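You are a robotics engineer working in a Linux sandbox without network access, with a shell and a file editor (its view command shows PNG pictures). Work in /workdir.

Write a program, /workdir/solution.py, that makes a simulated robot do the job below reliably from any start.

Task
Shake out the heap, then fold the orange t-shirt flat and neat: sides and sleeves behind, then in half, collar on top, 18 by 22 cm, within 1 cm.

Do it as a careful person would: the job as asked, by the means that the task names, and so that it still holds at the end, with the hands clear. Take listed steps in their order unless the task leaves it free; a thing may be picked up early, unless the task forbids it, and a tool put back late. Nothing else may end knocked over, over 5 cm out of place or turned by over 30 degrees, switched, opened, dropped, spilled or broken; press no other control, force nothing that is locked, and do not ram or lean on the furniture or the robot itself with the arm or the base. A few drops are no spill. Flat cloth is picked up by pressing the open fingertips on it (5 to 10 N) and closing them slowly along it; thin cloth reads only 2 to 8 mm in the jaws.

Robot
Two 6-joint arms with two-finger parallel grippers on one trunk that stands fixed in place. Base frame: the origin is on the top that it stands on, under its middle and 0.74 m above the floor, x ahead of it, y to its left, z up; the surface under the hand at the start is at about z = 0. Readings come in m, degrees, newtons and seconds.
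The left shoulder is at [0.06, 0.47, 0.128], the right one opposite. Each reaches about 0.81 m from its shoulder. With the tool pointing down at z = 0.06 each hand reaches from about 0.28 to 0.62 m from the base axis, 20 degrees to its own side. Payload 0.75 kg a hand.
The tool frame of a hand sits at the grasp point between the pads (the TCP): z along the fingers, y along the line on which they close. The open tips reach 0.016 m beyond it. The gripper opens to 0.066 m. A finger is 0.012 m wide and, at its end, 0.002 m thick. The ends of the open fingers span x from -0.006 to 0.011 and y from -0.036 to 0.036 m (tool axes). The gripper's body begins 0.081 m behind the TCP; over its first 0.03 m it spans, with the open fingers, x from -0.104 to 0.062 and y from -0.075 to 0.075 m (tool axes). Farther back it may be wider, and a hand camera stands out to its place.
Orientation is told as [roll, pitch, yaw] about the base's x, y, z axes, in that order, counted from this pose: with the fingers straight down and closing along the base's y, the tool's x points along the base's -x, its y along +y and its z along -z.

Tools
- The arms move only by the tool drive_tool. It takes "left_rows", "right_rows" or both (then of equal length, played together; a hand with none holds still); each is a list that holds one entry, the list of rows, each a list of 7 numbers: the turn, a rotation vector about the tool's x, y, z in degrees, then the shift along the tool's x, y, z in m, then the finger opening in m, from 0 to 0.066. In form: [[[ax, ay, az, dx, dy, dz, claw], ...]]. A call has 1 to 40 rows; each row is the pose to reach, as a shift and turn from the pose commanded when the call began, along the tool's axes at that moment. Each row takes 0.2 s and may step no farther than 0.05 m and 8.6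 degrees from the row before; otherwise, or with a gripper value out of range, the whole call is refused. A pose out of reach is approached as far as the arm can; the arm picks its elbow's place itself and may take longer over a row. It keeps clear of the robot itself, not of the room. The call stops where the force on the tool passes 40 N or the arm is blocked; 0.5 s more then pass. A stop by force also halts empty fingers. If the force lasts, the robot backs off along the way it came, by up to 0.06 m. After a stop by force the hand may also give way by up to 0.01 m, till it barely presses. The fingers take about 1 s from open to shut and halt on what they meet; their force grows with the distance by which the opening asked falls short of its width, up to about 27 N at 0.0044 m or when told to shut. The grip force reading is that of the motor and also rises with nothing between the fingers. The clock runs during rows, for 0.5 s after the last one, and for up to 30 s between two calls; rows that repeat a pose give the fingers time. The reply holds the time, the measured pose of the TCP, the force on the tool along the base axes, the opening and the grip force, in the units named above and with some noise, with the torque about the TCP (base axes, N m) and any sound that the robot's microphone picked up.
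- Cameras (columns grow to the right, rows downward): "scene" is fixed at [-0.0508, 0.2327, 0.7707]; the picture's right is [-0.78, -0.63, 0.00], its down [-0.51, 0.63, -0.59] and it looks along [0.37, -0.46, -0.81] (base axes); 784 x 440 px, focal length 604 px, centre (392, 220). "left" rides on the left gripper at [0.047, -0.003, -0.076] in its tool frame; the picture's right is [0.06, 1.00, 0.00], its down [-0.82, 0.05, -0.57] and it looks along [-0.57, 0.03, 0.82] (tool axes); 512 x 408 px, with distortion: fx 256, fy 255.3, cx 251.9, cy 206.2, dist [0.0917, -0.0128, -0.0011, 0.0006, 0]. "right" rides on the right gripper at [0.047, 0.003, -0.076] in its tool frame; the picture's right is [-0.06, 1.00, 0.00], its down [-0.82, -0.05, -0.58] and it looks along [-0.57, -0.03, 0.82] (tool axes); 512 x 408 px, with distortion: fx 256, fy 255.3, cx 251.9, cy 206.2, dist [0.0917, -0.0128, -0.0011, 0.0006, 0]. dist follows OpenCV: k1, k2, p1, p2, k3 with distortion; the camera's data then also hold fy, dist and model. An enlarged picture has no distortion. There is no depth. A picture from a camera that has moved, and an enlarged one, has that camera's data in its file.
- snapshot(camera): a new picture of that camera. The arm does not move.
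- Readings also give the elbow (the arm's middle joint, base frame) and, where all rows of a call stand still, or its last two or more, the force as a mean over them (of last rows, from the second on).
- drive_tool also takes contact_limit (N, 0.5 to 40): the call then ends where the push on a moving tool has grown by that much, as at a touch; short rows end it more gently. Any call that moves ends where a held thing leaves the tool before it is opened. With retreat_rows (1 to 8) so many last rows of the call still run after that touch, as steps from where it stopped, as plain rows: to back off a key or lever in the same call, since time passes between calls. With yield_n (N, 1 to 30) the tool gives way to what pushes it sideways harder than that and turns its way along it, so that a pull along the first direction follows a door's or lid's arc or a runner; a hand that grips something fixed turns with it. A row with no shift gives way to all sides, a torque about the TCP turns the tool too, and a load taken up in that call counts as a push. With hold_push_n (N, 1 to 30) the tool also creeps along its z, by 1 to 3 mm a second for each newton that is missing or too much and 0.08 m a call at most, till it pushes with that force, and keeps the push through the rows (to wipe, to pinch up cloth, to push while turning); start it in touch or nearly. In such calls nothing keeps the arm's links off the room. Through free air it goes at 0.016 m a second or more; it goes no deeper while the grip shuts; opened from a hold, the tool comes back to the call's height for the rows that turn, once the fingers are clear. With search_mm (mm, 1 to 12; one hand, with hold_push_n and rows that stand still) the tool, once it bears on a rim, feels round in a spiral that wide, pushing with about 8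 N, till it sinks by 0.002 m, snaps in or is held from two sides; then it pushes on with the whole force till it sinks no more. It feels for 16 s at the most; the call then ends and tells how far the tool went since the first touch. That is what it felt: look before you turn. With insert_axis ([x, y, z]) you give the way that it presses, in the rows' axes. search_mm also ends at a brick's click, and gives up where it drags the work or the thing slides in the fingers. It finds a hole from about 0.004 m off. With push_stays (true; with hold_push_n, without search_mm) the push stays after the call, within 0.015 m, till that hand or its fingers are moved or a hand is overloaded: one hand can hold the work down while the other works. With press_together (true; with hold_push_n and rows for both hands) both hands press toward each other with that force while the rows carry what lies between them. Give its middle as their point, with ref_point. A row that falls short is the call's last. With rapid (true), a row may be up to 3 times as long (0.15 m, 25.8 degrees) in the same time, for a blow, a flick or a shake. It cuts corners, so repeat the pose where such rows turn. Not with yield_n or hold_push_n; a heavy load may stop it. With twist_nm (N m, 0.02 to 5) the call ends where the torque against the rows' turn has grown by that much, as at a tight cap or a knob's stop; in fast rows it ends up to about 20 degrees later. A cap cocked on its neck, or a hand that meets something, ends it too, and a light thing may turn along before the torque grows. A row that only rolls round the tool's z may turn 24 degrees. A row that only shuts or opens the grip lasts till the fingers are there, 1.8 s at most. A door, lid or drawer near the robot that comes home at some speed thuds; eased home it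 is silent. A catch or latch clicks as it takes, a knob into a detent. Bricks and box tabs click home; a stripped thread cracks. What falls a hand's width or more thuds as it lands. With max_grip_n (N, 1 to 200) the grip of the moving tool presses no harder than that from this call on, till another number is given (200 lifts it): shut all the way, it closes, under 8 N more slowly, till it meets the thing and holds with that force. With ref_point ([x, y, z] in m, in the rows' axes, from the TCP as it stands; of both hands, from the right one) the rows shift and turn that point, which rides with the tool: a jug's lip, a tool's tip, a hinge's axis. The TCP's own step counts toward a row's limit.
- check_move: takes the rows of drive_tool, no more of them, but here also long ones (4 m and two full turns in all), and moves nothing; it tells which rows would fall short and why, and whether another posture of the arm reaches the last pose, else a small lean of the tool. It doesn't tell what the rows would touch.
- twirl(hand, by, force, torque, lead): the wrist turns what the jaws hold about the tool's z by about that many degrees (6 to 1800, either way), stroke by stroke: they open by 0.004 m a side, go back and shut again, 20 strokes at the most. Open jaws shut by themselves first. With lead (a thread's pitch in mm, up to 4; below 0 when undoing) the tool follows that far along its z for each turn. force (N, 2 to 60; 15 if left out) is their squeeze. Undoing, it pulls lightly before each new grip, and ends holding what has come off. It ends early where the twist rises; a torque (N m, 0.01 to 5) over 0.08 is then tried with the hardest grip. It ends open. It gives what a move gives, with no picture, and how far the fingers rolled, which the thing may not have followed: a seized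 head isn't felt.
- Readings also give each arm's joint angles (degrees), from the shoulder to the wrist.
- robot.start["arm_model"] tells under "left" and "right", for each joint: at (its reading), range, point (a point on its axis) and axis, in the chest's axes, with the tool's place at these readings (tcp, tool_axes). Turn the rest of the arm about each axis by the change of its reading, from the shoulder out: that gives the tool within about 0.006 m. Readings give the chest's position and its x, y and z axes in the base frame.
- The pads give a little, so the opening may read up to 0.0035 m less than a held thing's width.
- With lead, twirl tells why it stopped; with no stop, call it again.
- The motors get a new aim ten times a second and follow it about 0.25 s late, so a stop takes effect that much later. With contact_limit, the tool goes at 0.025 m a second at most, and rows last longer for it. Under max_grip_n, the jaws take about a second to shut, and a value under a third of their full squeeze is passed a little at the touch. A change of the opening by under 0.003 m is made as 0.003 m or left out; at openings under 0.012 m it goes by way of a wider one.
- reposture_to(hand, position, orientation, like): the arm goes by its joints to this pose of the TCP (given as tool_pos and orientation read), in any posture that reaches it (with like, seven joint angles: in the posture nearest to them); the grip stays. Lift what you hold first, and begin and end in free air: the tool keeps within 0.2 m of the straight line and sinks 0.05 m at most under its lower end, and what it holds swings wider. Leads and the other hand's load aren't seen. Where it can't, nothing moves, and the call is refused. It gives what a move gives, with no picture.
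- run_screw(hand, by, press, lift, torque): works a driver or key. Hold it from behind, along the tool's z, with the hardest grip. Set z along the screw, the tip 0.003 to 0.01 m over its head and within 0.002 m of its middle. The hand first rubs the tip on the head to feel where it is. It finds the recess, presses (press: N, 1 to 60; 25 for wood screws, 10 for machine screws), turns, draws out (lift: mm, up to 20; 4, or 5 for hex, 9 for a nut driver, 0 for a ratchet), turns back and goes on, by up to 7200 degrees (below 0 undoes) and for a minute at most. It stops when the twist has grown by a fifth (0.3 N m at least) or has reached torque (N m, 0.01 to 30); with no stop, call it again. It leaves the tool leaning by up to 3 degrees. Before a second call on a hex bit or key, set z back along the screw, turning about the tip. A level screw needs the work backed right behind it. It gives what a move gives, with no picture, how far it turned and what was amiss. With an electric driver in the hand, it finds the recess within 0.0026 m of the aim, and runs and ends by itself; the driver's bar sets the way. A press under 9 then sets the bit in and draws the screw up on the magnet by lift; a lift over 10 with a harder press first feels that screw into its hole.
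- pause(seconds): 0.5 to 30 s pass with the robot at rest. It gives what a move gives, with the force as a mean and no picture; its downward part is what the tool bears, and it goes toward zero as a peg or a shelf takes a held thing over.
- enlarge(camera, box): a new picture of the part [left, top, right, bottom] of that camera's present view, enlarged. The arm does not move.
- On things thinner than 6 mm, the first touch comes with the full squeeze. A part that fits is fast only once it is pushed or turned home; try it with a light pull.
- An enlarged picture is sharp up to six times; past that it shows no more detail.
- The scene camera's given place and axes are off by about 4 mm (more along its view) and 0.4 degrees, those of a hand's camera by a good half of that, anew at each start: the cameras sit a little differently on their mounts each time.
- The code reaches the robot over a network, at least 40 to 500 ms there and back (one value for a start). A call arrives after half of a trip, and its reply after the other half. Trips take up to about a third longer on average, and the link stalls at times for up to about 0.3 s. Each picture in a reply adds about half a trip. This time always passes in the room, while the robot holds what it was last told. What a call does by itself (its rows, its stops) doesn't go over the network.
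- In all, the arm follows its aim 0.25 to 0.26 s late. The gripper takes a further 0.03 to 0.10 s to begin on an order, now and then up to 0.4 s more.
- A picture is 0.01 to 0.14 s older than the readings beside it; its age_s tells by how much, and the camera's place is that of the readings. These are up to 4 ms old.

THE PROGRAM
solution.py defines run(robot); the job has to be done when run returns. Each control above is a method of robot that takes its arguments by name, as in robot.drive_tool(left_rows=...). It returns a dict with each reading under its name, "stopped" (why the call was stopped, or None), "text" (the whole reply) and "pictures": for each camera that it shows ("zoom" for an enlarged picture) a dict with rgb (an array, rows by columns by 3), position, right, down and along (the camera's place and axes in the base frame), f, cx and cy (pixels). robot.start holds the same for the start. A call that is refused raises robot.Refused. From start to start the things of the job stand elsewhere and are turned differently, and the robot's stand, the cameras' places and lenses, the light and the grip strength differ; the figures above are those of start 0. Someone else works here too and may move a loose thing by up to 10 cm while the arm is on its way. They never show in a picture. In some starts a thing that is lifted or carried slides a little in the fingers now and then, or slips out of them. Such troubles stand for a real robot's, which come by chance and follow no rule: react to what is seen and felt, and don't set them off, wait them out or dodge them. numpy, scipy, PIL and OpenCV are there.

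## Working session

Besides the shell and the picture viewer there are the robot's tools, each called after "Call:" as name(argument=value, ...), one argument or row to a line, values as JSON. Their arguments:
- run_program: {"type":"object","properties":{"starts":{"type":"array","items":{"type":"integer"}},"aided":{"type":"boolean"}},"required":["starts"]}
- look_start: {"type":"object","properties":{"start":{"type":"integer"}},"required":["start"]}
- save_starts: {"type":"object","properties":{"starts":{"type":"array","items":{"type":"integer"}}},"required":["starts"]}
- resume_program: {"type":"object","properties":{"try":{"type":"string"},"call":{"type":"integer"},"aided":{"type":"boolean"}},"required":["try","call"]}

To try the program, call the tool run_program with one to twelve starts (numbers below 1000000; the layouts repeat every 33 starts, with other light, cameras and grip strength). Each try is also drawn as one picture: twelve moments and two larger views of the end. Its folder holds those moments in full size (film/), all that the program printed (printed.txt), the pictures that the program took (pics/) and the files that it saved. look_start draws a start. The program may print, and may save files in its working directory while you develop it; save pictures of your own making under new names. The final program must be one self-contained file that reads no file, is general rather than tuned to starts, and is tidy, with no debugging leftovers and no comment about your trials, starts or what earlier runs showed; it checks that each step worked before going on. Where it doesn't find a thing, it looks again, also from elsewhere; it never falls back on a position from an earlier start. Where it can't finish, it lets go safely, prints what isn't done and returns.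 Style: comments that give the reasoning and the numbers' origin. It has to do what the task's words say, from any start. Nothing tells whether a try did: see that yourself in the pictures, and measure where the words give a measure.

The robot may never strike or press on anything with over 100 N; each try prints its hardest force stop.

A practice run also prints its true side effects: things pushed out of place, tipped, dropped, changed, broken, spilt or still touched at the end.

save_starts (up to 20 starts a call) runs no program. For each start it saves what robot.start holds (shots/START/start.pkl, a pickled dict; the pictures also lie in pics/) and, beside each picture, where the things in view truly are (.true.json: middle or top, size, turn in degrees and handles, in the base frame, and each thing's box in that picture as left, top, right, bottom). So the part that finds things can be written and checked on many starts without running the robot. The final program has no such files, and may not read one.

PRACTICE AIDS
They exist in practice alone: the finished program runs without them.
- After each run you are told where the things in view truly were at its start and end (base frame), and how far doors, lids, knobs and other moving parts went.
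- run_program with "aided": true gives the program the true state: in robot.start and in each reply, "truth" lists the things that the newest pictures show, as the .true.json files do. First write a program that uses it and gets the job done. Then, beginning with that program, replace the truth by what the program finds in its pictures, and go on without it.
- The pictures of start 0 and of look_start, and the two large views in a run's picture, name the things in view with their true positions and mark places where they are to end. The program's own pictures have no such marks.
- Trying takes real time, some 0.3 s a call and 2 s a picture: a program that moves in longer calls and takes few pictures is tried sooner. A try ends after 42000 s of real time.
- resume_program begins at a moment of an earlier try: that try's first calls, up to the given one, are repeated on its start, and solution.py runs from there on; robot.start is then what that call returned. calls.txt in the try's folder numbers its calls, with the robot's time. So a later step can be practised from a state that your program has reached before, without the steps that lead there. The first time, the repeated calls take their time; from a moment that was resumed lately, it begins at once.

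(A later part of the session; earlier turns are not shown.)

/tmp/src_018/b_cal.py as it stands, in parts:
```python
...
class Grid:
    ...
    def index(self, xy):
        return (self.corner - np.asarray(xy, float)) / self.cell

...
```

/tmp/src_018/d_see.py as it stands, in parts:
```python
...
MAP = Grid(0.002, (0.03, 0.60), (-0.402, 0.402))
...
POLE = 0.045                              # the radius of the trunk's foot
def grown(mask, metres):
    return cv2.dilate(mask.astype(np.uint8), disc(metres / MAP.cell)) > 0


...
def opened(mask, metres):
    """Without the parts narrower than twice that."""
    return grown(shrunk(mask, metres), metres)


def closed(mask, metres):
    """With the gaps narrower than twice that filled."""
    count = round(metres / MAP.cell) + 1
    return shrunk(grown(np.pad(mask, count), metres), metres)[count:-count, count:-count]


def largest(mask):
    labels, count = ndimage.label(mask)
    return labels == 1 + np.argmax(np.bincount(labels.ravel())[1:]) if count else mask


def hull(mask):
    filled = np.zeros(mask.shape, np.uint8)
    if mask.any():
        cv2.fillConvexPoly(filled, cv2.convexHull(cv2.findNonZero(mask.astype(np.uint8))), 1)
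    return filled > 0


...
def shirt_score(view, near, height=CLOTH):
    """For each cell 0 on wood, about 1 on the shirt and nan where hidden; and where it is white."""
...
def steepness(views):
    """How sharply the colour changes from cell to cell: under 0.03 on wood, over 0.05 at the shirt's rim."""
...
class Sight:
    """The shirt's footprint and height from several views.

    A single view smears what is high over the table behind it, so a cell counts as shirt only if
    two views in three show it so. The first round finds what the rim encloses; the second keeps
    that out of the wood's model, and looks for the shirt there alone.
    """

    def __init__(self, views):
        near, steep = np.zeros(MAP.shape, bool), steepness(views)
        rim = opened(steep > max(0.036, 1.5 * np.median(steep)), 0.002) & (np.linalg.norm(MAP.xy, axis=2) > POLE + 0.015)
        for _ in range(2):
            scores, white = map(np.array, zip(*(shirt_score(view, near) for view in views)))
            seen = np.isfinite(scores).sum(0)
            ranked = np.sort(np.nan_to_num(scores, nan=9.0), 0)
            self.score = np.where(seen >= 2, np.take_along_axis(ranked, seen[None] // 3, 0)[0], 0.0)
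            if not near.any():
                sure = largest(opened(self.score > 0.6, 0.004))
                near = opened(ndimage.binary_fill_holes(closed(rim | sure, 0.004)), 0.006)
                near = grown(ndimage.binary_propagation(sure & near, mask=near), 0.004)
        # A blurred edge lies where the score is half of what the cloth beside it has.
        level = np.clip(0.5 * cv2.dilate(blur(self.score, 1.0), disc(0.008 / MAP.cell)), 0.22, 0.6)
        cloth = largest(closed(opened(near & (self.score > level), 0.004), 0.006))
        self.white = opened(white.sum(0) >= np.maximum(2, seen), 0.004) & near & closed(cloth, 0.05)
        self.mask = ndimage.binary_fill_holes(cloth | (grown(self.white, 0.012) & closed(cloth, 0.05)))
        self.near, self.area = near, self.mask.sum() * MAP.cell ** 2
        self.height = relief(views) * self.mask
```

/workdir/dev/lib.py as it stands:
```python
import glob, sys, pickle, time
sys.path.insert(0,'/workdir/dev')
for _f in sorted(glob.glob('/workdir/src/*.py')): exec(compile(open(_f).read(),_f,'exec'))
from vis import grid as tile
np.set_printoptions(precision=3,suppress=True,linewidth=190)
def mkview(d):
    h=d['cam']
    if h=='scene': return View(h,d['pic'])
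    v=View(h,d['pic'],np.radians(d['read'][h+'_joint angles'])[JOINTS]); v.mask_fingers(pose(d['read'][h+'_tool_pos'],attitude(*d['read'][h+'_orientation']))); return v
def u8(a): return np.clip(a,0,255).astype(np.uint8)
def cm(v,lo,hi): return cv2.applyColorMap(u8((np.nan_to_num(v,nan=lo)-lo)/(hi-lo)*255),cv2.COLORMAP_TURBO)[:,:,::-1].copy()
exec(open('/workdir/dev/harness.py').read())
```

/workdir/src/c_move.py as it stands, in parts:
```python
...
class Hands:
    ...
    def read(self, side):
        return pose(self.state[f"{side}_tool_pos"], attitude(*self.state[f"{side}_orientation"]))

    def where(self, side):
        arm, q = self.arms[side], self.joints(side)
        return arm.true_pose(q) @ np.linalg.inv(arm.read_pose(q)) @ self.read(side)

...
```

View /tmp/m.png

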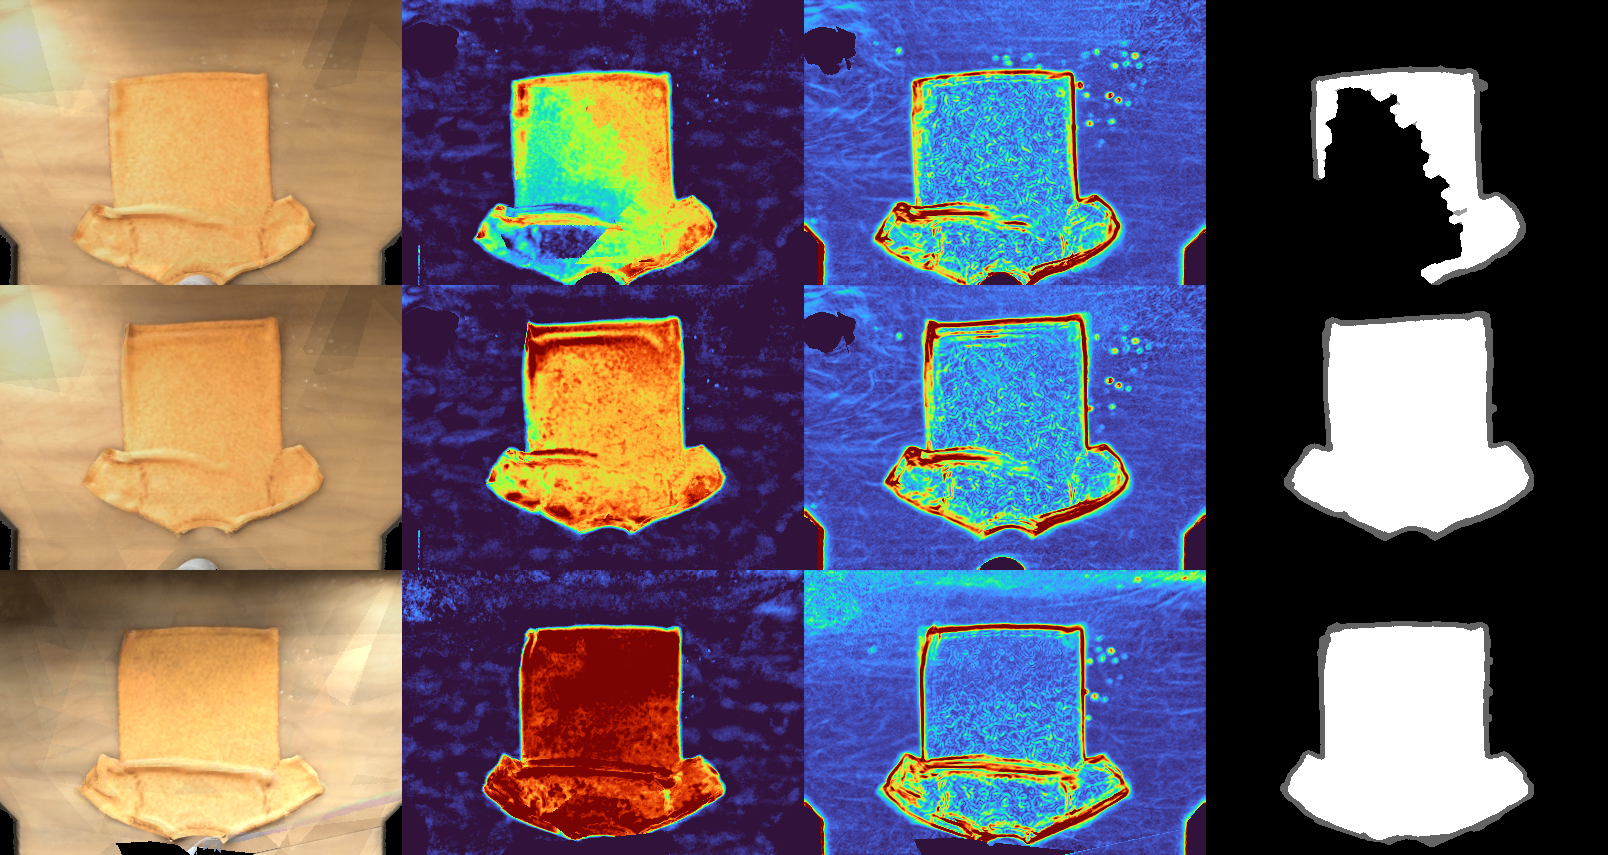

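```bash
cd /workdir && cp -r src /tmp/src_019 && python3 - <<'E'
p='/workdir/src/d_see.py'; s=open(p).read()
a=s.index('    A single view smears'); b=s.index('        # A blurred edge lies')
s=s[:a]+'''    A single view smears what is high over the table behind it, so a cell counts as shirt only if
    two views in three show it so. Each round finds what the rim encloses; the next keeps that out
    of the wood's model, and in the end the shirt is looked for there alone.
    """

    def __init__(self, views):
        near, steep = np.zeros(MAP.shape, bool), steepness(views)
        rim = opened(steep > max(0.036, 1.5 * np.median(steep)), 0.002)
        foot = np.linalg.norm(MAP.xy, axis=2) < POLE + 0.015
        for number in range(3):
            scores, white = map(np.array, zip(*(shirt_score(view, hull(near) if number == 1 else near) for view in views)))
            seen = np.isfinite(scores).sum(0)
            ranked = np.sort(np.nan_to_num(scores, nan=9.0), 0)
            self.score = np.where(seen >= 2, np.take_along_axis(ranked, seen[None] // 3, 0)[0], 0.0)
            if number < 2:
                sure = largest(opened(self.score > 0.6, 0.004))
                near = opened(ndimage.binary_fill_holes(closed(rim | sure | foot, 0.004)) & ~foot, 0.006)
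                near = grown(ndimage.binary_propagation(sure & near, mask=near), 0.004)
'''+s[b:]
open(p,'w').write(s)
E
cat dev/segcmp.py; rm -f /tmp/m.png; time python3 dev/segcmp.py /tmp/src_019 runs/019_start{13,14,18,20}/look*.pkl runs/018_start{0,1,3,11}/look*.pkl runs/017_start{2,5,6,7}/look*.pkl 2>&1 | tail -30
```

```text
import sys; sys.path.insert(0,'/workdir/dev')
from lib import *
# segcmp.py old_source files...: the looks whose masks differ most
New=Sight; relief=lambda v:np.zeros(MAP.shape); g=dict(globals()); exec(open(sys.argv[1]).read(),g); g['relief']=relief; Old=g['Sight']; R=[]; D=[]
for f in sys.argv[2:]:
    vs,t=load_look(f); a,b=Old(vs),New(vs); d=opened(a.mask^b.mask,0.002).sum()
    if t:
        for m in t[0]['corners']:
            if m[2]<0.012: D.append([float(MAP.at((lambda sd:(sd-0.5*np.sign(sd))*2)(ndimage.distance_transform_edt(s.mask)-ndimage.distance_transform_edt(~s.mask)),np.array(m[:2])[None])[0]) for s in (a,b)])
    im=fused(vs).copy()
    for m,c in ((b.near,(90,90,90)),(a.mask,(255,0,0)),(b.mask,(0,0,255))):
        for k in cv2.findContours(m.astype(np.uint8),cv2.RETR_EXTERNAL,cv2.CHAIN_APPROX_NONE)[0]: im[k[:,0,1],k[:,0,0]]=c
    im=im[:,66:336].copy(); cv2.putText(im,f[5:-4].replace('start','').replace('look','')+f' {d}',(3,280),0,0.4,(0,0,0)); R.append((d,im))
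R.sort(key=lambda r:-r[0]); tile([r[1] for r in R[:24]],6); print(len(R),np.percentile(D,[1,5,25,50,75,95,99],axis=0).T)
Traceback (most recent call last):
  File "/workdir/dev/segcmp.py", line 4, in <module>
    New=Sight; relief=lambda v:np.zeros(MAP.shape); g=dict(globals()); exec(open(sys.argv[1]).read(),g); g['relief']=relief; Old=g['Sight']; R=[]; D=[]
                                                                            ~~~~^^^^^^^^^^^^^
IsADirectoryError: [Errno 21] Is a directory: '/tmp/src_019'
real	0m0.610s
user	0m0.738s
sys	0m0.069s
```

```bash
cd /workdir && sed -i 's/R\[:24\]/R[:12]/' dev/segcmp.py; time python3 dev/segcmp.py /tmp/src_019/d_see.py runs/019_start{13,14,18,20}/look*.pkl runs/018_start{0,1,3,11}/look*.pkl runs/017_start{2,5,6,7}/look*.pkl 2>&1 | tail -30
```

```text
100 [[-11.328  -7.944  -4.398  -2.65   -0.707   2.023   3.239]
 [-10.065  -7.859  -4.398  -2.65   -0.707   2.023   3.239]]
real	3m15.565s
user	3m40.932s
sys	0m17.073s
```

View /tmp/m.png

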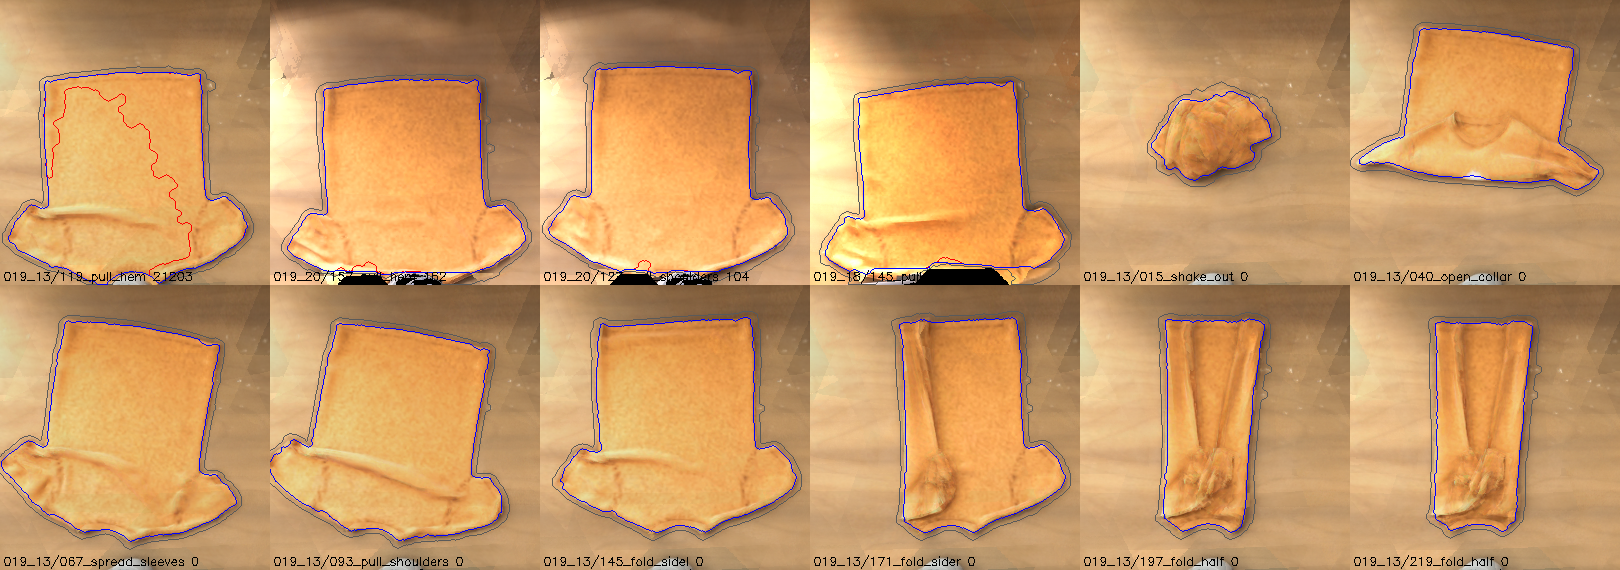

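```bash
cd /workdir; ls; ls src dev; wc -l src/*.py; cat src/g_work.py
```

```text
dev
pics
runs
shots
solution.py
src
start0
dev:
ba0.py
ba1.py
ba2.py
base0.py
brief.sh
cls.py
corner.py
dry.py
edges.py
flap.py
halfgrip.py
hall.py
harness.py
height.py
kin.py
lib.py
mk.sh
mont.py
movedtest.py
offs.py
scores.py
segall.py
segcmp.py
steps.py
views.py
vis.py
x1.py
x2.py
x3.py
x4.py
x5.py
x6.py
x7.py
x8.py
x9.py
zoom.py

src:
a_kin.py
b_cal.py
c_move.py
d_see.py
e_eyes.py
f_shape.py
g_work.py
h_job.py
  130 src/a_kin.py
  268 src/b_cal.py
  166 src/c_move.py
  142 src/d_see.py
   44 src/e_eyes.py
  109 src/f_shape.py
  185 src/g_work.py
   75 src/h_job.py
 1119 total


# ---------------------------------------------------------------- the work

V = {}
WIDTH, LENGTH, TOLERANCE = 0.18, 0.22, 0.01         # the packet that the task asks for
HEM_X = 0.53                              # with the hem here, both hands reach all that they have to
PRESS = -0.0045                           # aimed this far into the table, the soft joints press with 5 to 10 N


def opposite(side):
    return SIDES[side == "left"]


class Folder:
    """The steps of the job. Each returns whether the hands did their part; a look then tells the result."""

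    def __init__(self, hands, eyes):
        self.hands, self.eyes = hands, eyes
        self.deeper = 0.0                       # how much lower to pinch, after pinches that came up empty

    def pinch(self, goals, opening, slides=None, above=0.08, stand=0, stages=(0.0,)):
        """Sets the open fingertips on the cloth and shuts them. Lets go again unless all hold."""
        hands = self.hands
        goals = {side: hands.nearest(side, T) for side, T in goals.items()}
        # A leaning finger touches with its corner, 0.008 m from its middle.
        goals = {side: shifted(T, (0.008 * abs(T[2, 0]) - self.deeper) * UP) for side, T in goals.items()}

        def over(height):
            return {side: shifted(T, height * UP) for side, T in goals.items()}

        self.eyes.go(stand)
        # One arm travels at a time, as their ways may cross.
        down = (all(hands.travel({side: T}, opening) for side, T in over(above).items())
                and hands.follow({side: [(T, opening)] for side, T in over(0.028).items()}, 0.025)
                and all(hands.home_in(over(height), opening) for height in stages))
        if down and not self.eyes.moved() and hands.shut(slides or dict.fromkeys(goals, (0.0, 0.0))):
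            return True
        hands.let_go(list(goals), opening)
        return False

    def carry(self, goals, paths, opening, slides=None, **options):
        """Pinches, takes the cloth along these poses and lets go. If a hand loses it, all go back."""
        hands, count = self.hands, len(next(iter(paths.values())))
        paths = {side: [hands.nearest(side, T) for T in path] for side, path in paths.items()}
        if not self.pinch(goals, opening, slides, **options):
            return False
        starts = {side: shifted(hands.aimed(side), 0.02 * UP) for side in paths}
        for first, last in ((0, 2), (2, 4), (4, count - 1)):
            arrived = hands.follow({side: [(T, 0.0) for T in path[first:last]] for side, path in paths.items()}, 0.028)
            if not (arrived and all(hands.holds(side) for side in paths)):
                back = last - 1 if arrived else first
                hands.follow({side: [(T, 0.0) for T in path[:back][::-1] + [starts[side]]]
                              for side, path in paths.items()}, 0.028)
                hands.let_go(list(paths))
                return False
        hands.home_in({side: path[-1] for side, path in paths.items()}, 0.0)
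        hands.let_go(list(paths))
        return True

    def shake_out(self, ends):
        """Lifts the shirt by two ends, shakes it, and draws it over the table toward the robot."""
        hands = self.hands

        def held(x, half, z, inward, forward=0.0):
            return {side: (grip((x, SIGN[side] * half), z, (0, -SIGN[side]), (forward, -SIGN[side] * inward)), 0.0)
                    for side in SIDES}

        def along(stops, *pace, **options):
            arrived = hands.follow({side: [stop[side] for stop in stops] for side in SIDES}, *pace, **options)
            return arrived and all(hands.holds(side) for side in SIDES)

        if not self.pinch({side: grip(xy, PRESS, -out, -15 * out) for side, (xy, out) in ends.items()}, 0.045, above=0.13):
            return False
        raised = {side: (shifted(hands.aimed(side), 0.10 * UP), 0.0) for side in SIDES}
        shakes = [held(x, 0.23, z, 50) for x, z in [(0.38, 0.41), (0.28, 0.46)] * 2 + [(0.34, 0.44)]]
        done = (along([raised, held(0.30, 0.17, 0.30, 30), held(0.32, 0.23, 0.45, 50)], 0.045)
                and along(shakes, 0.125, 25, rapid=True)
                and along([held(0.55, 0.235, 0.36, 35, 20), held(0.54, 0.235, 0.29, 30, 10), held(0.46, 0.235, 0.19, 20),
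                           held(0.28, 0.235, 0.025, 15)], 0.035))
        if not done:
            along([held(0.30, 0.235, 0.03, 15)], 0.035)
        hands.let_go(SIDES, 0.045)
        return done

    def open_collar(self, shirt, seams):
        """Turns back the shoulders, which have fallen onto the body, by pinching just above the body."""
        goals, paths = {}, {}
        for side, u in seams.items():
            k, inward = SIGN[side], -SIGN[side] * shirt.v
            a, b = shirt.xy(u + 0.022, k * 0.105), shirt.xy(0.395, k * 0.11)
            goals[side] = grip(a, 0.0042, inward, 20 * inward - 5 * shirt.u)
            paths[side] = swing(a, b, V["arc"], 0.018, inward, [20 * inward] * 2)
        return self.carry(goals, paths, 0.046, stages=(0.006, 0.0))

    def draw(self, grips, targets, height):
        """Lifts cloth a little and draws it to the targets. A grip is a spot, facing, lean and slide."""
        goals, paths, slides = {}, {}, {}
        for side, (a, facing, lean, slides[side]) in grips.items():
            goals[side], a = grip(a, PRESS, facing, lean), a + slides[side]
            paths[side] = [grip(a + t * (targets[side] - a), 0.015 + share * (height - 0.015), facing, lean)
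                           for t, share in ((0, 0.3), (0, 1), (0.2, 1), (0.45, 0.8), (0.75, 0.45), (0.9, 0.18), (1, 0))]
        return self.carry(goals, paths, 0.036, slides)

    def spread_sleeves(self, shirt):
        """Draws the cuffs apart, which takes out the pleat that is left between them."""
        grips, targets = {}, {}
        for side in SIDES:
            k, (u, v) = SIGN[side], shirt.cuff(side)
            grips[side] = shirt.xy(u - 0.012, k * (v - 0.012)), -shirt.u, np.zeros(2), -0.01 * k * shirt.v
            targets[side] = shirt.xy(V["cu"], k * min(v + 0.015, 0.228))
        return self.draw(grips, targets, 0.06)

    @staticmethod
    def hem_grip(shirt, side):
        """At a corner of the hem the jaws close across the side, leaning so that the hand clears the wall."""
        k, edge = SIGN[side], shirt.edge(side, 0.025)
        spot = shirt.xy(shirt.hem(k * (edge - 0.015)) + 0.016, k * (edge - 0.005))
        return spot, -shirt.u, -22 * shirt.u, -0.012 * k * shirt.v

    @staticmethod
    def homeward(shirt, places, way):
        """Where places (u, v) belong with the hem at HEM_X, moved along way till none is pushed back."""
        targets = {side: np.array([HEM_X - u, v]) for side, (u, v) in places.items()}
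        lack = max((shirt.xy(*places[side]) - targets[side]) @ way for side in SIDES) + 0.004
        return {side: target + max(lack, 0.0) * way for side, target in targets.items()}

    def pull_hem(self, shirt):
        grips = {side: self.hem_grip(shirt, side) for side in SIDES}
        places = {side: shirt.uv(spot + 0.7 * slide) for side, (spot, _, _, slide) in grips.items()}
        return self.draw(grips, self.homeward(shirt, places, -shirt.u), 0.03)

    def pull_shoulders(self, shirt):
        grips, places = {}, {}
        for side in SIDES:
            k = SIGN[side]
            v = min(0.15, shirt.edge(side, 0.33) - 0.02)
            u, facing = shirt.top(k * v) - 0.008, unit(0.47 * shirt.u - k * shirt.v)
            grips[side] = shirt.xy(u, k * v), facing, 15 * facing, -0.008 * shirt.u
            places[side] = max(u - 0.008, 0.378), k * (v + 0.004)
        return self.draw(grips, self.homeward(shirt, places, shirt.u), 0.06)

    def fold_side(self, shirt, side):
        """Turns one side over with both hands: the near one at the hem, the far one at the cuff."""
        other, k, inward = opposite(side), SIGN[side], -SIGN[side] * shirt.v
        # The first crease lies half the packet's width from the middle, the second its width from the first.
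        if shirt.half > 0.145:
            crease = np.array([0.0, 0.5 * WIDTH - 0.001])
        else:
            us = np.arange(0.02, 0.36, 0.004)
            crease = [0.0, WIDTH - 0.002] - line_fit(us, shirt.edge(other, us))

        spot, facing, lean, slide = self.hem_grip(shirt, side)
        u, v = shirt.uv(spot) * [1, k]
        b = shirt.xy(u, k * (2 * np.polyval(crease, u) - (v - 0.018) + V["hem_slack"]))
        goals, slides = {side: grip(spot, PRESS, facing, lean)}, {side: slide}
        paths = {side: swing(spot + slide, b, V["hem_height"], 0.018, facing, [lean, lean])}

        angle = np.radians(V["alpha"])
        out, into = np.array([-np.cos(angle), np.sin(angle)]), np.array([-np.sin(angle), -np.cos(angle)])
        spot = shirt.cuff(side) - 0.016 * out + 0.006 * into
        u, v = spot + 0.012 * into
        line = np.polyval(crease, u) - 0.004
        a, b = shirt.xy(*spot * [1, k]), shirt.xy(u, k * (2 * line - v + V["cuff_slack"]))
        facing, slides[other] = shirt.xy(*out * [1, k]) - shirt.origin, 0.008 * (shirt.xy(*into * [1, k]) - shirt.origin)
        for lean in (25, 30, 35, 40, 45, 50):
            goals[other] = grip(a, PRESS, facing, lean * facing)
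            q = self.hands.arms[other].reach(goals[other])
            if q is not None and gap(self.hands.arms[other].true_pose(q), goals[other])[1] < 1:
                break
        paths[other] = swing(a + slides[other], b, V["cuff_height"] * (v - line), 0.024, facing,
                             [lean * facing, -15 * inward], -k * V["yaw"])
        return self.carry(goals, paths, 0.036, slides, stand=1)

    def fold_half(self, strip):
        """Turns the collar's half over onto the hem's."""
        goals, paths = {}, {}
        for side in SIDES:
            k, inward = SIGN[side], -SIGN[side] * strip.v
            v = np.clip(strip.edge(side, 0.37) - 0.016, 0.06, 0.08)
            u = strip.top(k * v) - 0.01
            a, b = strip.xy(u, k * v), strip.xy(2 * LENGTH + V["half_slack"] - u, k * v)
            goals[side] = grip(a, PRESS, inward, 28 * inward)
            paths[side] = swing(a, b, V["H"], 0.04, inward, [28 * inward] * 2)
        return self.carry(goals, paths, 0.04, dict.fromkeys(SIDES, -0.008 * strip.u))
```

```bash
cd /workdir; cat src/h_job.py; cat src/f_shape.py; cat dev/x9.py; cat dev/harness.py; cat dev/mk.sh
```

```text
# ---------------------------------------------------------------- the job

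class Job:
    """Looks, does the step that the shirt's shape calls for, and looks again."""

    def __init__(self, hands, eyes):
        self.hands, self.eyes, self.folder = hands, eyes, Folder(hands, eyes)
        self.shakes = 0
        self.made = []                          # the steps made since the last shake

    def do(self):
        for _ in range(V["steps"]):
            sight = self.eyes.look()
            step = self.choose(sight)
            if step is None:
                return
            try:
                worked = step[0](*step[1:])
            except OutOfReach:
                step = self.toward_place(Layout(sight), strict=False)
                worked = step[0](*step[1:])
            self.folder.deeper = 0.0 if worked else min(self.folder.deeper + 0.0015, 0.0045)
            if worked and step[0] == self.folder.shake_out:
                self.shakes, self.made = self.shakes + 1, []
            elif worked:
                self.made.append(step[0])
        raise Unfinished("the shirt is not folded")

    def choose(self, sight):
        folder = self.folder
        if self.shakes == 0:
            return folder.shake_out, far_ends(sight)
        shirt = Layout(sight)
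        if folder.fold_half in self.made:
            return None
        if shirt.crooked < 0.015:
            if 0.148 < shirt.half < 0.17:
                step = self.for_open(shirt)
                if step:
                    return step
            elif shirt.length > 0.37:
                out = [side for side in SIDES if shirt.overhang(side) > 0.035]
                if 0.105 < shirt.half < 0.14 and len(out) == 1:
                    return folder.fold_side, shirt, out[0]
                if shirt.half < 0.105 and not out:
                    return folder.fold_half, shirt
        if self.shakes > 2:
            raise Unfinished("the shirt does not lie as it should")
        return folder.shake_out, far_ends(sight, (-0.7, 1.0))

    def for_open(self, shirt):
        folder = self.folder
        if shirt.length < 0.335:
            seams = {side: shirt.seam(side, 0.105) for side in SIDES}
            return None if None in seams.values() else (folder.open_collar, shirt, seams)
        if shirt.length < 0.37:
            return None
        if folder.spread_sleeves not in self.made:
            return folder.spread_sleeves, shirt
        if shirt.length < 0.42 and self.made.count(folder.pull_shoulders) < 2:
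            return folder.pull_shoulders, shirt
        pulls = self.made.count(folder.pull_shoulders) + self.made.count(folder.pull_hem)
        return pulls < 5 and self.toward_place(shirt, strict=True) or (folder.fold_side, shirt, "left")

    def toward_place(self, shirt, strict):
        (x, y), sideways = shirt.origin, shirt.xy(0.32, 0.0)[1]
        if x < HEM_X - 0.02:
            return self.folder.pull_hem, shirt
        if x > HEM_X + 0.02 or abs(sideways) > 0.018:
            return self.folder.pull_shoulders, shirt
        if abs(y) > 0.035 or not strict:
            return self.folder.pull_hem, shirt
        return None


# ---------------------------------------------------------------- the shirt's shape

def outline(mask):
    rim = max(cv2.findContours(mask.astype(np.uint8), cv2.RETR_EXTERNAL, cv2.CHAIN_APPROX_NONE)[0], key=len)
    return MAP.place(rim[:, 0, ::-1])


def far_ends(sight, toward=None):
    """For each hand a spot just inside an end of the outline, and the way outward.

    The ends are the two farthest apart, or else those farthest along toward and its mirror image.
    """
    rim, cells = outline(sight.mask), MAP.xy[sight.mask]
    if toward is None:
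        apart = np.linalg.norm(rim[:, None] - rim[None], axis=2)
        ends = sorted(rim[list(np.unravel_index(apart.argmax(), apart.shape))], key=lambda end: -end[1])
    else:
        ends = [rim[np.argmax(rim @ np.multiply(toward, (1, SIGN[side])))] for side in SIDES]
    found = {}
    for side, end in zip(SIDES, ends):
        outward = SIGN[side] * unit(ends[0] - ends[1])
        tip = ((end - cells) @ outward < 0.03) & (np.linalg.norm(cells - end, axis=1) < 0.05)
        found[side] = cells[tip].mean(0), outward
    return found


def line_fit(t, values):
    """Slope and intercept of a line through most of the points."""
    weight = np.ones(len(t))
    for _ in range(5):
        line = np.polyfit(t, values, 1, w=weight)
        weight = 1 / np.hypot(1, (values - np.polyval(line, t)) / 0.003)
    return line


class Layout:
    """Coordinates on a shirt whose hem lies away from the robot, folded or not.

    u runs from the hem toward the collar, v from midway between the sides to the robot's left.
    The sides' edges below the sleeves give the direction. `crooked` is how far those edges and
    the hem are from three sides of a rectangle.
    """

    def __init__(self, sight):
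        self.sight, self.points = sight, MAP.xy[sight.mask]
        rim = outline(sight.mask)
        left, right = (rim[np.argmax(rim @ [1.0, 0.5 * SIGN[side]])] for side in SIDES)
        self.set_axes((left + right) / 2, across(unit(left - right + [0.0, 1e-6])))
        us, shares = np.arange(0.03, 0.18, 0.004), np.linspace(-0.8, 0.8, 15)
        for _ in range(3):
            lines = np.array([line_fit(us, SIGN[side] * self.edge(side, us)) for side in SIDES])
            self.half = np.polyval(lines[0] - lines[1], us.mean()) / 2
            slope, middle = lines.mean(0)
            hem = np.median(self.hem(middle + shares * self.half))
            self.set_axes(self.xy(hem, middle), unit(self.u + slope * self.v))
        self.length = self.cells[:, 0].max()
        errors = [self.edge(side, us) - self.half for side in SIDES] + [self.hem(shares * self.half)]
        self.crooked = max(np.percentile(np.abs(error), 85) for error in errors)

    def set_axes(self, origin, u):
        self.origin, self.u, self.v = origin, u, -across(u)
        self.cells = self.uv(self.points)

    def uv(self, xy):
        return (xy - self.origin) @ np.array([self.u, self.v]).T

    def xy(self, u, v):
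        return self.origin + np.multiply.outer(u, self.u) + np.multiply.outer(v, self.v)

    def extent(self, axis, sign, places):
        """How far the cloth goes along one axis, at these places on the other; 0 where there is none."""
        found = [sign * self.cells[np.abs(self.cells[:, 1 - axis] - place) < 0.002, axis] for place in np.ravel(places)]
        return np.reshape([f.max() + MAP.cell / 4 if len(f) else 0.0 for f in found], np.shape(places))

    def edge(self, side, u):
        return self.extent(1, SIGN[side], u)

    def top(self, v):
        return self.extent(0, 1, v)

    def hem(self, v):
        return -self.extent(0, -1, v)

    def overhang(self, side):
        """How far anything sticks out beyond the line of that side."""
        return (SIGN[side] * self.cells[:, 1]).max() - self.half

    def cuff(self, side):
        """The outer corner of a sleeve, as u and distance from the middle."""
        cells = self.cells[self.cells[:, 0] > 0.18] * [1.0, SIGN[side]]
        reach = cells @ [0.25, 1.0]
        return cells[reach > reach.max() - 0.004].mean(0)

    def seam(self, side, v):
        """The u at which a turned-down shoulder begins at that distance from the middle, or None.

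        Its seam stands as a roll 0.03 m wide and 0.01 m above the body, and slopes by about 0.55.
        """
        us, vs = np.arange(0.06, self.length - 0.03, 0.002), v + np.linspace(-0.012, 0.024, 10)
        heights = MAP.at(self.sight.height, self.xy(*np.broadcast_arrays(us[None], SIGN[side] * vs[:, None])))
        raised = np.clip(heights - np.median(heights[:, :25]), 0, 0.01)
        # The first step up on the way from the hem counts, so raised cloth already passed is a penalty.
        steps = ndimage.correlate1d(raised, np.repeat([-0.1, 0.1], 10), axis=1, mode="nearest")
        steps -= np.cumsum(raised, 1) / 50
        if np.median(steps.max(1)) < 0.003:
            return None
        return np.median(us[steps.argmax(1)] - 0.55 * (vs - v))

def spy(obj,name,tag):
    f=getattr(obj,name)
    def g(*a,**k):
        r=f(*a,**k); log(tag,r,[obj.state[s+'_width'] for s in SIDES] if hasattr(obj,'state') else ''); return r
    setattr(obj,name,g)
def watch(P,hands,eyes,job):
    spy(hands,'shut','PINCH'); spy(eyes,'moved','MOVED'); spy(job.folder,'carry','CARRY')
    f=job.choose
    def choose(sight):
        step='fail'
        try:
            step=f(sight); return step
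        finally:
            tag='fail' if step=='fail' else 'end' if step is None else step[0].__name__+(step[2][0] if len(step)>2 and isinstance(step[2],str) else '')
            keep(P,eyes,sight,tag)
            try:
                F=Layout(sight); us=np.arange(0.02,0.42,0.04)
                log('STEP',tag,f'half {F.half:.3f} len {F.length:.3f} crooked {F.crooked:.3f} at',F.origin,f'turn {np.degrees(np.arcsin(F.u[1])):.1f} over',*[round(F.overhang(s),3) for s in SIDES],'white',int(sight.white.sum()),'rect',np.array(sorted(cv2.minAreaRect(F.points.astype(np.float32))[1])))
                log('EDGES',*[(F.edge(s,us)*1000).round().astype(int) for s in SIDES],'top',(F.top(np.linspace(0.07,-0.07,5))*1000).round().astype(int),'hem',(F.hem(np.linspace(0.07,-0.07,5))*1000).round().astype(int))
            except Exception: log(traceback.format_exc())
    job.choose=choose
def run(robot):
    P,hands,eyes=setup(robot); n=START%12; job=Job(hands,eyes); watch(P,hands,eyes,job)
    V.update(steps=14,arc=(0.075,0.09)[n%2],cu=(0.315,0.33)[n//6],hem_slack=0.012,hem_height=(0.038,0.048)[n//2%2],cuff_slack=0.022,cuff_height=(0.55,0.75)[n%2],half_slack=0.016,H=(0.08,0.11)[n//6])
    V.update(zip(('alpha','yaw'),((50,60),(50,90),(65,60))[n//2%3]))
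    log(V)
    for s in SIDES: hands.place(s,*eyes.stand(0,s))
    job.do()
# development only: logging proxy, state for resuming, pictures
import os, re, time, pickle, warnings, traceback
warnings.simplefilter('ignore')
np.set_printoptions(precision=3,suppress=True,linewidth=220)
START=int(re.search(r'start(\d+)',os.getcwd()).group(1)) if re.search(r'start(\d+)',os.getcwd()) else -1
def log(*a):
    with open('log.txt','a') as f: print(*a,file=f)
class Proxy:
    def __init__(s,robot):
        s._r=robot; s.start=robot.start; s.Refused=robot.Refused; s.n=0; s.hands=None; s.eyes=None; s.truth=robot.start.get('truth'); s.T0=time.time(); s.arm_start=robot.start
    def __getattr__(s,name):
        f=getattr(s._r,name)
        def call(**kw):
            t0=time.time(); r=f(**kw); s.n+=1
            if r.get('truth'): s.truth=r['truth']
            if 'left_tool_pos' in r:
                h=s.hands; opts={k:v for k,v in kw.items() if not k.endswith('_rows')}
                n=max([len(v[0]) for k,v in kw.items() if k.endswith('_rows')]+[0])
                log(f"#{s.n} {name} rows={n} {opts if name=='drive_tool' else ''} t={r['time']} real={time.time()-t0:.0f}/{time.time()-s.T0:.0f} stopped={r['stopped']}", *[l[:150] for l in r['text'].split('\n') if 'reach' in l or 'sound' in l][:2])
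                if h is not None:
                    old=h.state; h.state=r
                    for side in SIDES:
                        if name!='drive_tool' or side+'_rows' in kw:
                            log(f"    {side[0]} tips {tips(h.where(side))*1000} off {((tips(h.where(side))-tips(h.aimed(side)))*1000).round(1)} F {r[side+'_force']} w {r[side+'_width']} {r[side+'_finger_force']} lag {np.degrees(h.aim[side]-h.joints(side)).round(1)}")
                    h.state=old
                    with open('moves.pkl','ab') as g: pickle.dump((s.n,kw,{k:v for k,v in r.items() if k!='pictures'},dict(h.aim)),g)
                    if s.eyes is not None:
                        os.makedirs('state',exist_ok=True); c=s.eyes.calibration
                        pickle.dump(dict(start={k:v for k,v in s.arm_start.items() if k!='pictures'},state={k:v for k,v in r.items() if k!='pictures'},aim=h.aim,opening=h.opening,mean=c.mean,information=c.information,calibrated=s.eyes.calibrated),open(f'state/{s.n}.pkl','wb'))
            return r
        return call
def setup(robot,resume=None):
    P=Proxy(robot)
    if 'arm_model' not in robot.start:
        st=pickle.load(open(f'/workdir/runs/{resume[0]}/state/{resume[1]}.pkl','rb')); P.start=P.arm_start=st['start']; P.n=resume[1]
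    hands=Hands(P); eyes=Eyes(hands); P.hands=hands; P.eyes=eyes
    if 'arm_model' not in robot.start:
        hands.state,hands.aim,hands.opening=st['state'],st['aim'],st['opening']
        c=eyes.calibration; c.mean,c.information,eyes.calibrated=st['mean'],st['information'],st['calibrated']
        for side,arm in hands.arms.items(): arm.offset=c.mean[c.FIRST[side]:c.FIRST[side]+6].copy()
    return P,hands,eyes
def fused(views,grid=None,height=None):
    grid=grid or MAP
    st=np.array([np.where(u[...,None],r*(150/np.median(v.rgb[::4,::4,1])),np.nan) for v in views for r,u in [v.on_table(grid,CLOTH if height is None else height)]])
    st[np.broadcast_to((redness(st)<0.12)[...,None]&(st[...,1:2]<150),st.shape)]=np.nan
    return np.clip(np.nan_to_num(np.nanmedian(st,0))*0.9,0,255).astype(np.uint8)
def keep(P,eyes,sight,tag,marks=()):
    name=f'look{P.n:03d}_{tag}'
    pickle.dump(dict(views=[dict(v.__dict__,rgb=cv2.imencode('.png',v.rgb)[1],clear=cv2.imencode('.png',v.clear)[1]) for v in eyes.views],truth=P.truth),open(name+'.pkl','wb'))
    im=fused(eyes.views).copy()
    c,_=cv2.findContours(sight.mask.astype(np.uint8),cv2.RETR_EXTERNAL,cv2.CHAIN_APPROX_NONE)
    for k in c: im[k[::3,0,1],k[::3,0,0]]=(0,0,255)
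    for x in (0.1,0.2,0.3,0.4,0.5):
        for y in (-0.3,-0.2,-0.1,0,0.1,0.2,0.3):
            r,cc=MAP.index((x,y)).round().astype(int); im[r,cc-1:cc+2]=im[r-1:r+2,cc]=(0,90,0)
    for m in marks: cv2.circle(im,tuple(MAP.index(m[:2]).round().astype(int)[::-1].tolist()),3,(0,255,0),1)
    if P.truth:
        t=P.truth[0]
        for m in list(t['own_corners'])+[t['neck']]: cv2.circle(im,tuple(MAP.index(m[:2]).round().astype(int)[::-1].tolist()),2,(255,0,255),-1)
        log('   truth',{k:t[k] for k in t if k not in('name','box')})
    cv2.putText(im,f"{START} {name} {'open' if P.truth and P.truth[0].get('lies_open') else ''}",(3,12),0,0.45,(0,0,0))
    cv2.imwrite(name+'.png',im[:,:,::-1]); log(f'   {name} area {sight.area:.4f} matches {eyes.matches} offsets',*[np.degrees(a.offset).round(1) for a in eyes.hands.arms.values()])
def load_look(path):
    d=pickle.load(open(path,'rb')); vs=[]
    for e in d['views']:
        v=View.__new__(View); v.__dict__=dict(e,rgb=cv2.imdecode(e['rgb'],-1),clear=cv2.imdecode(e['clear'],-1)); vs.append(v)
    return vs,d['truth']
#!/bin/bash
# usage: mk.sh experiment.py  -> solution.py = src + harness + experiment
cd /workdir; (echo "import os; os.environ['OPENBLAS_NUM_THREADS']='1'"; cat src/*.py dev/harness.py "$@") > solution.py; python3 -c "import solution"
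```

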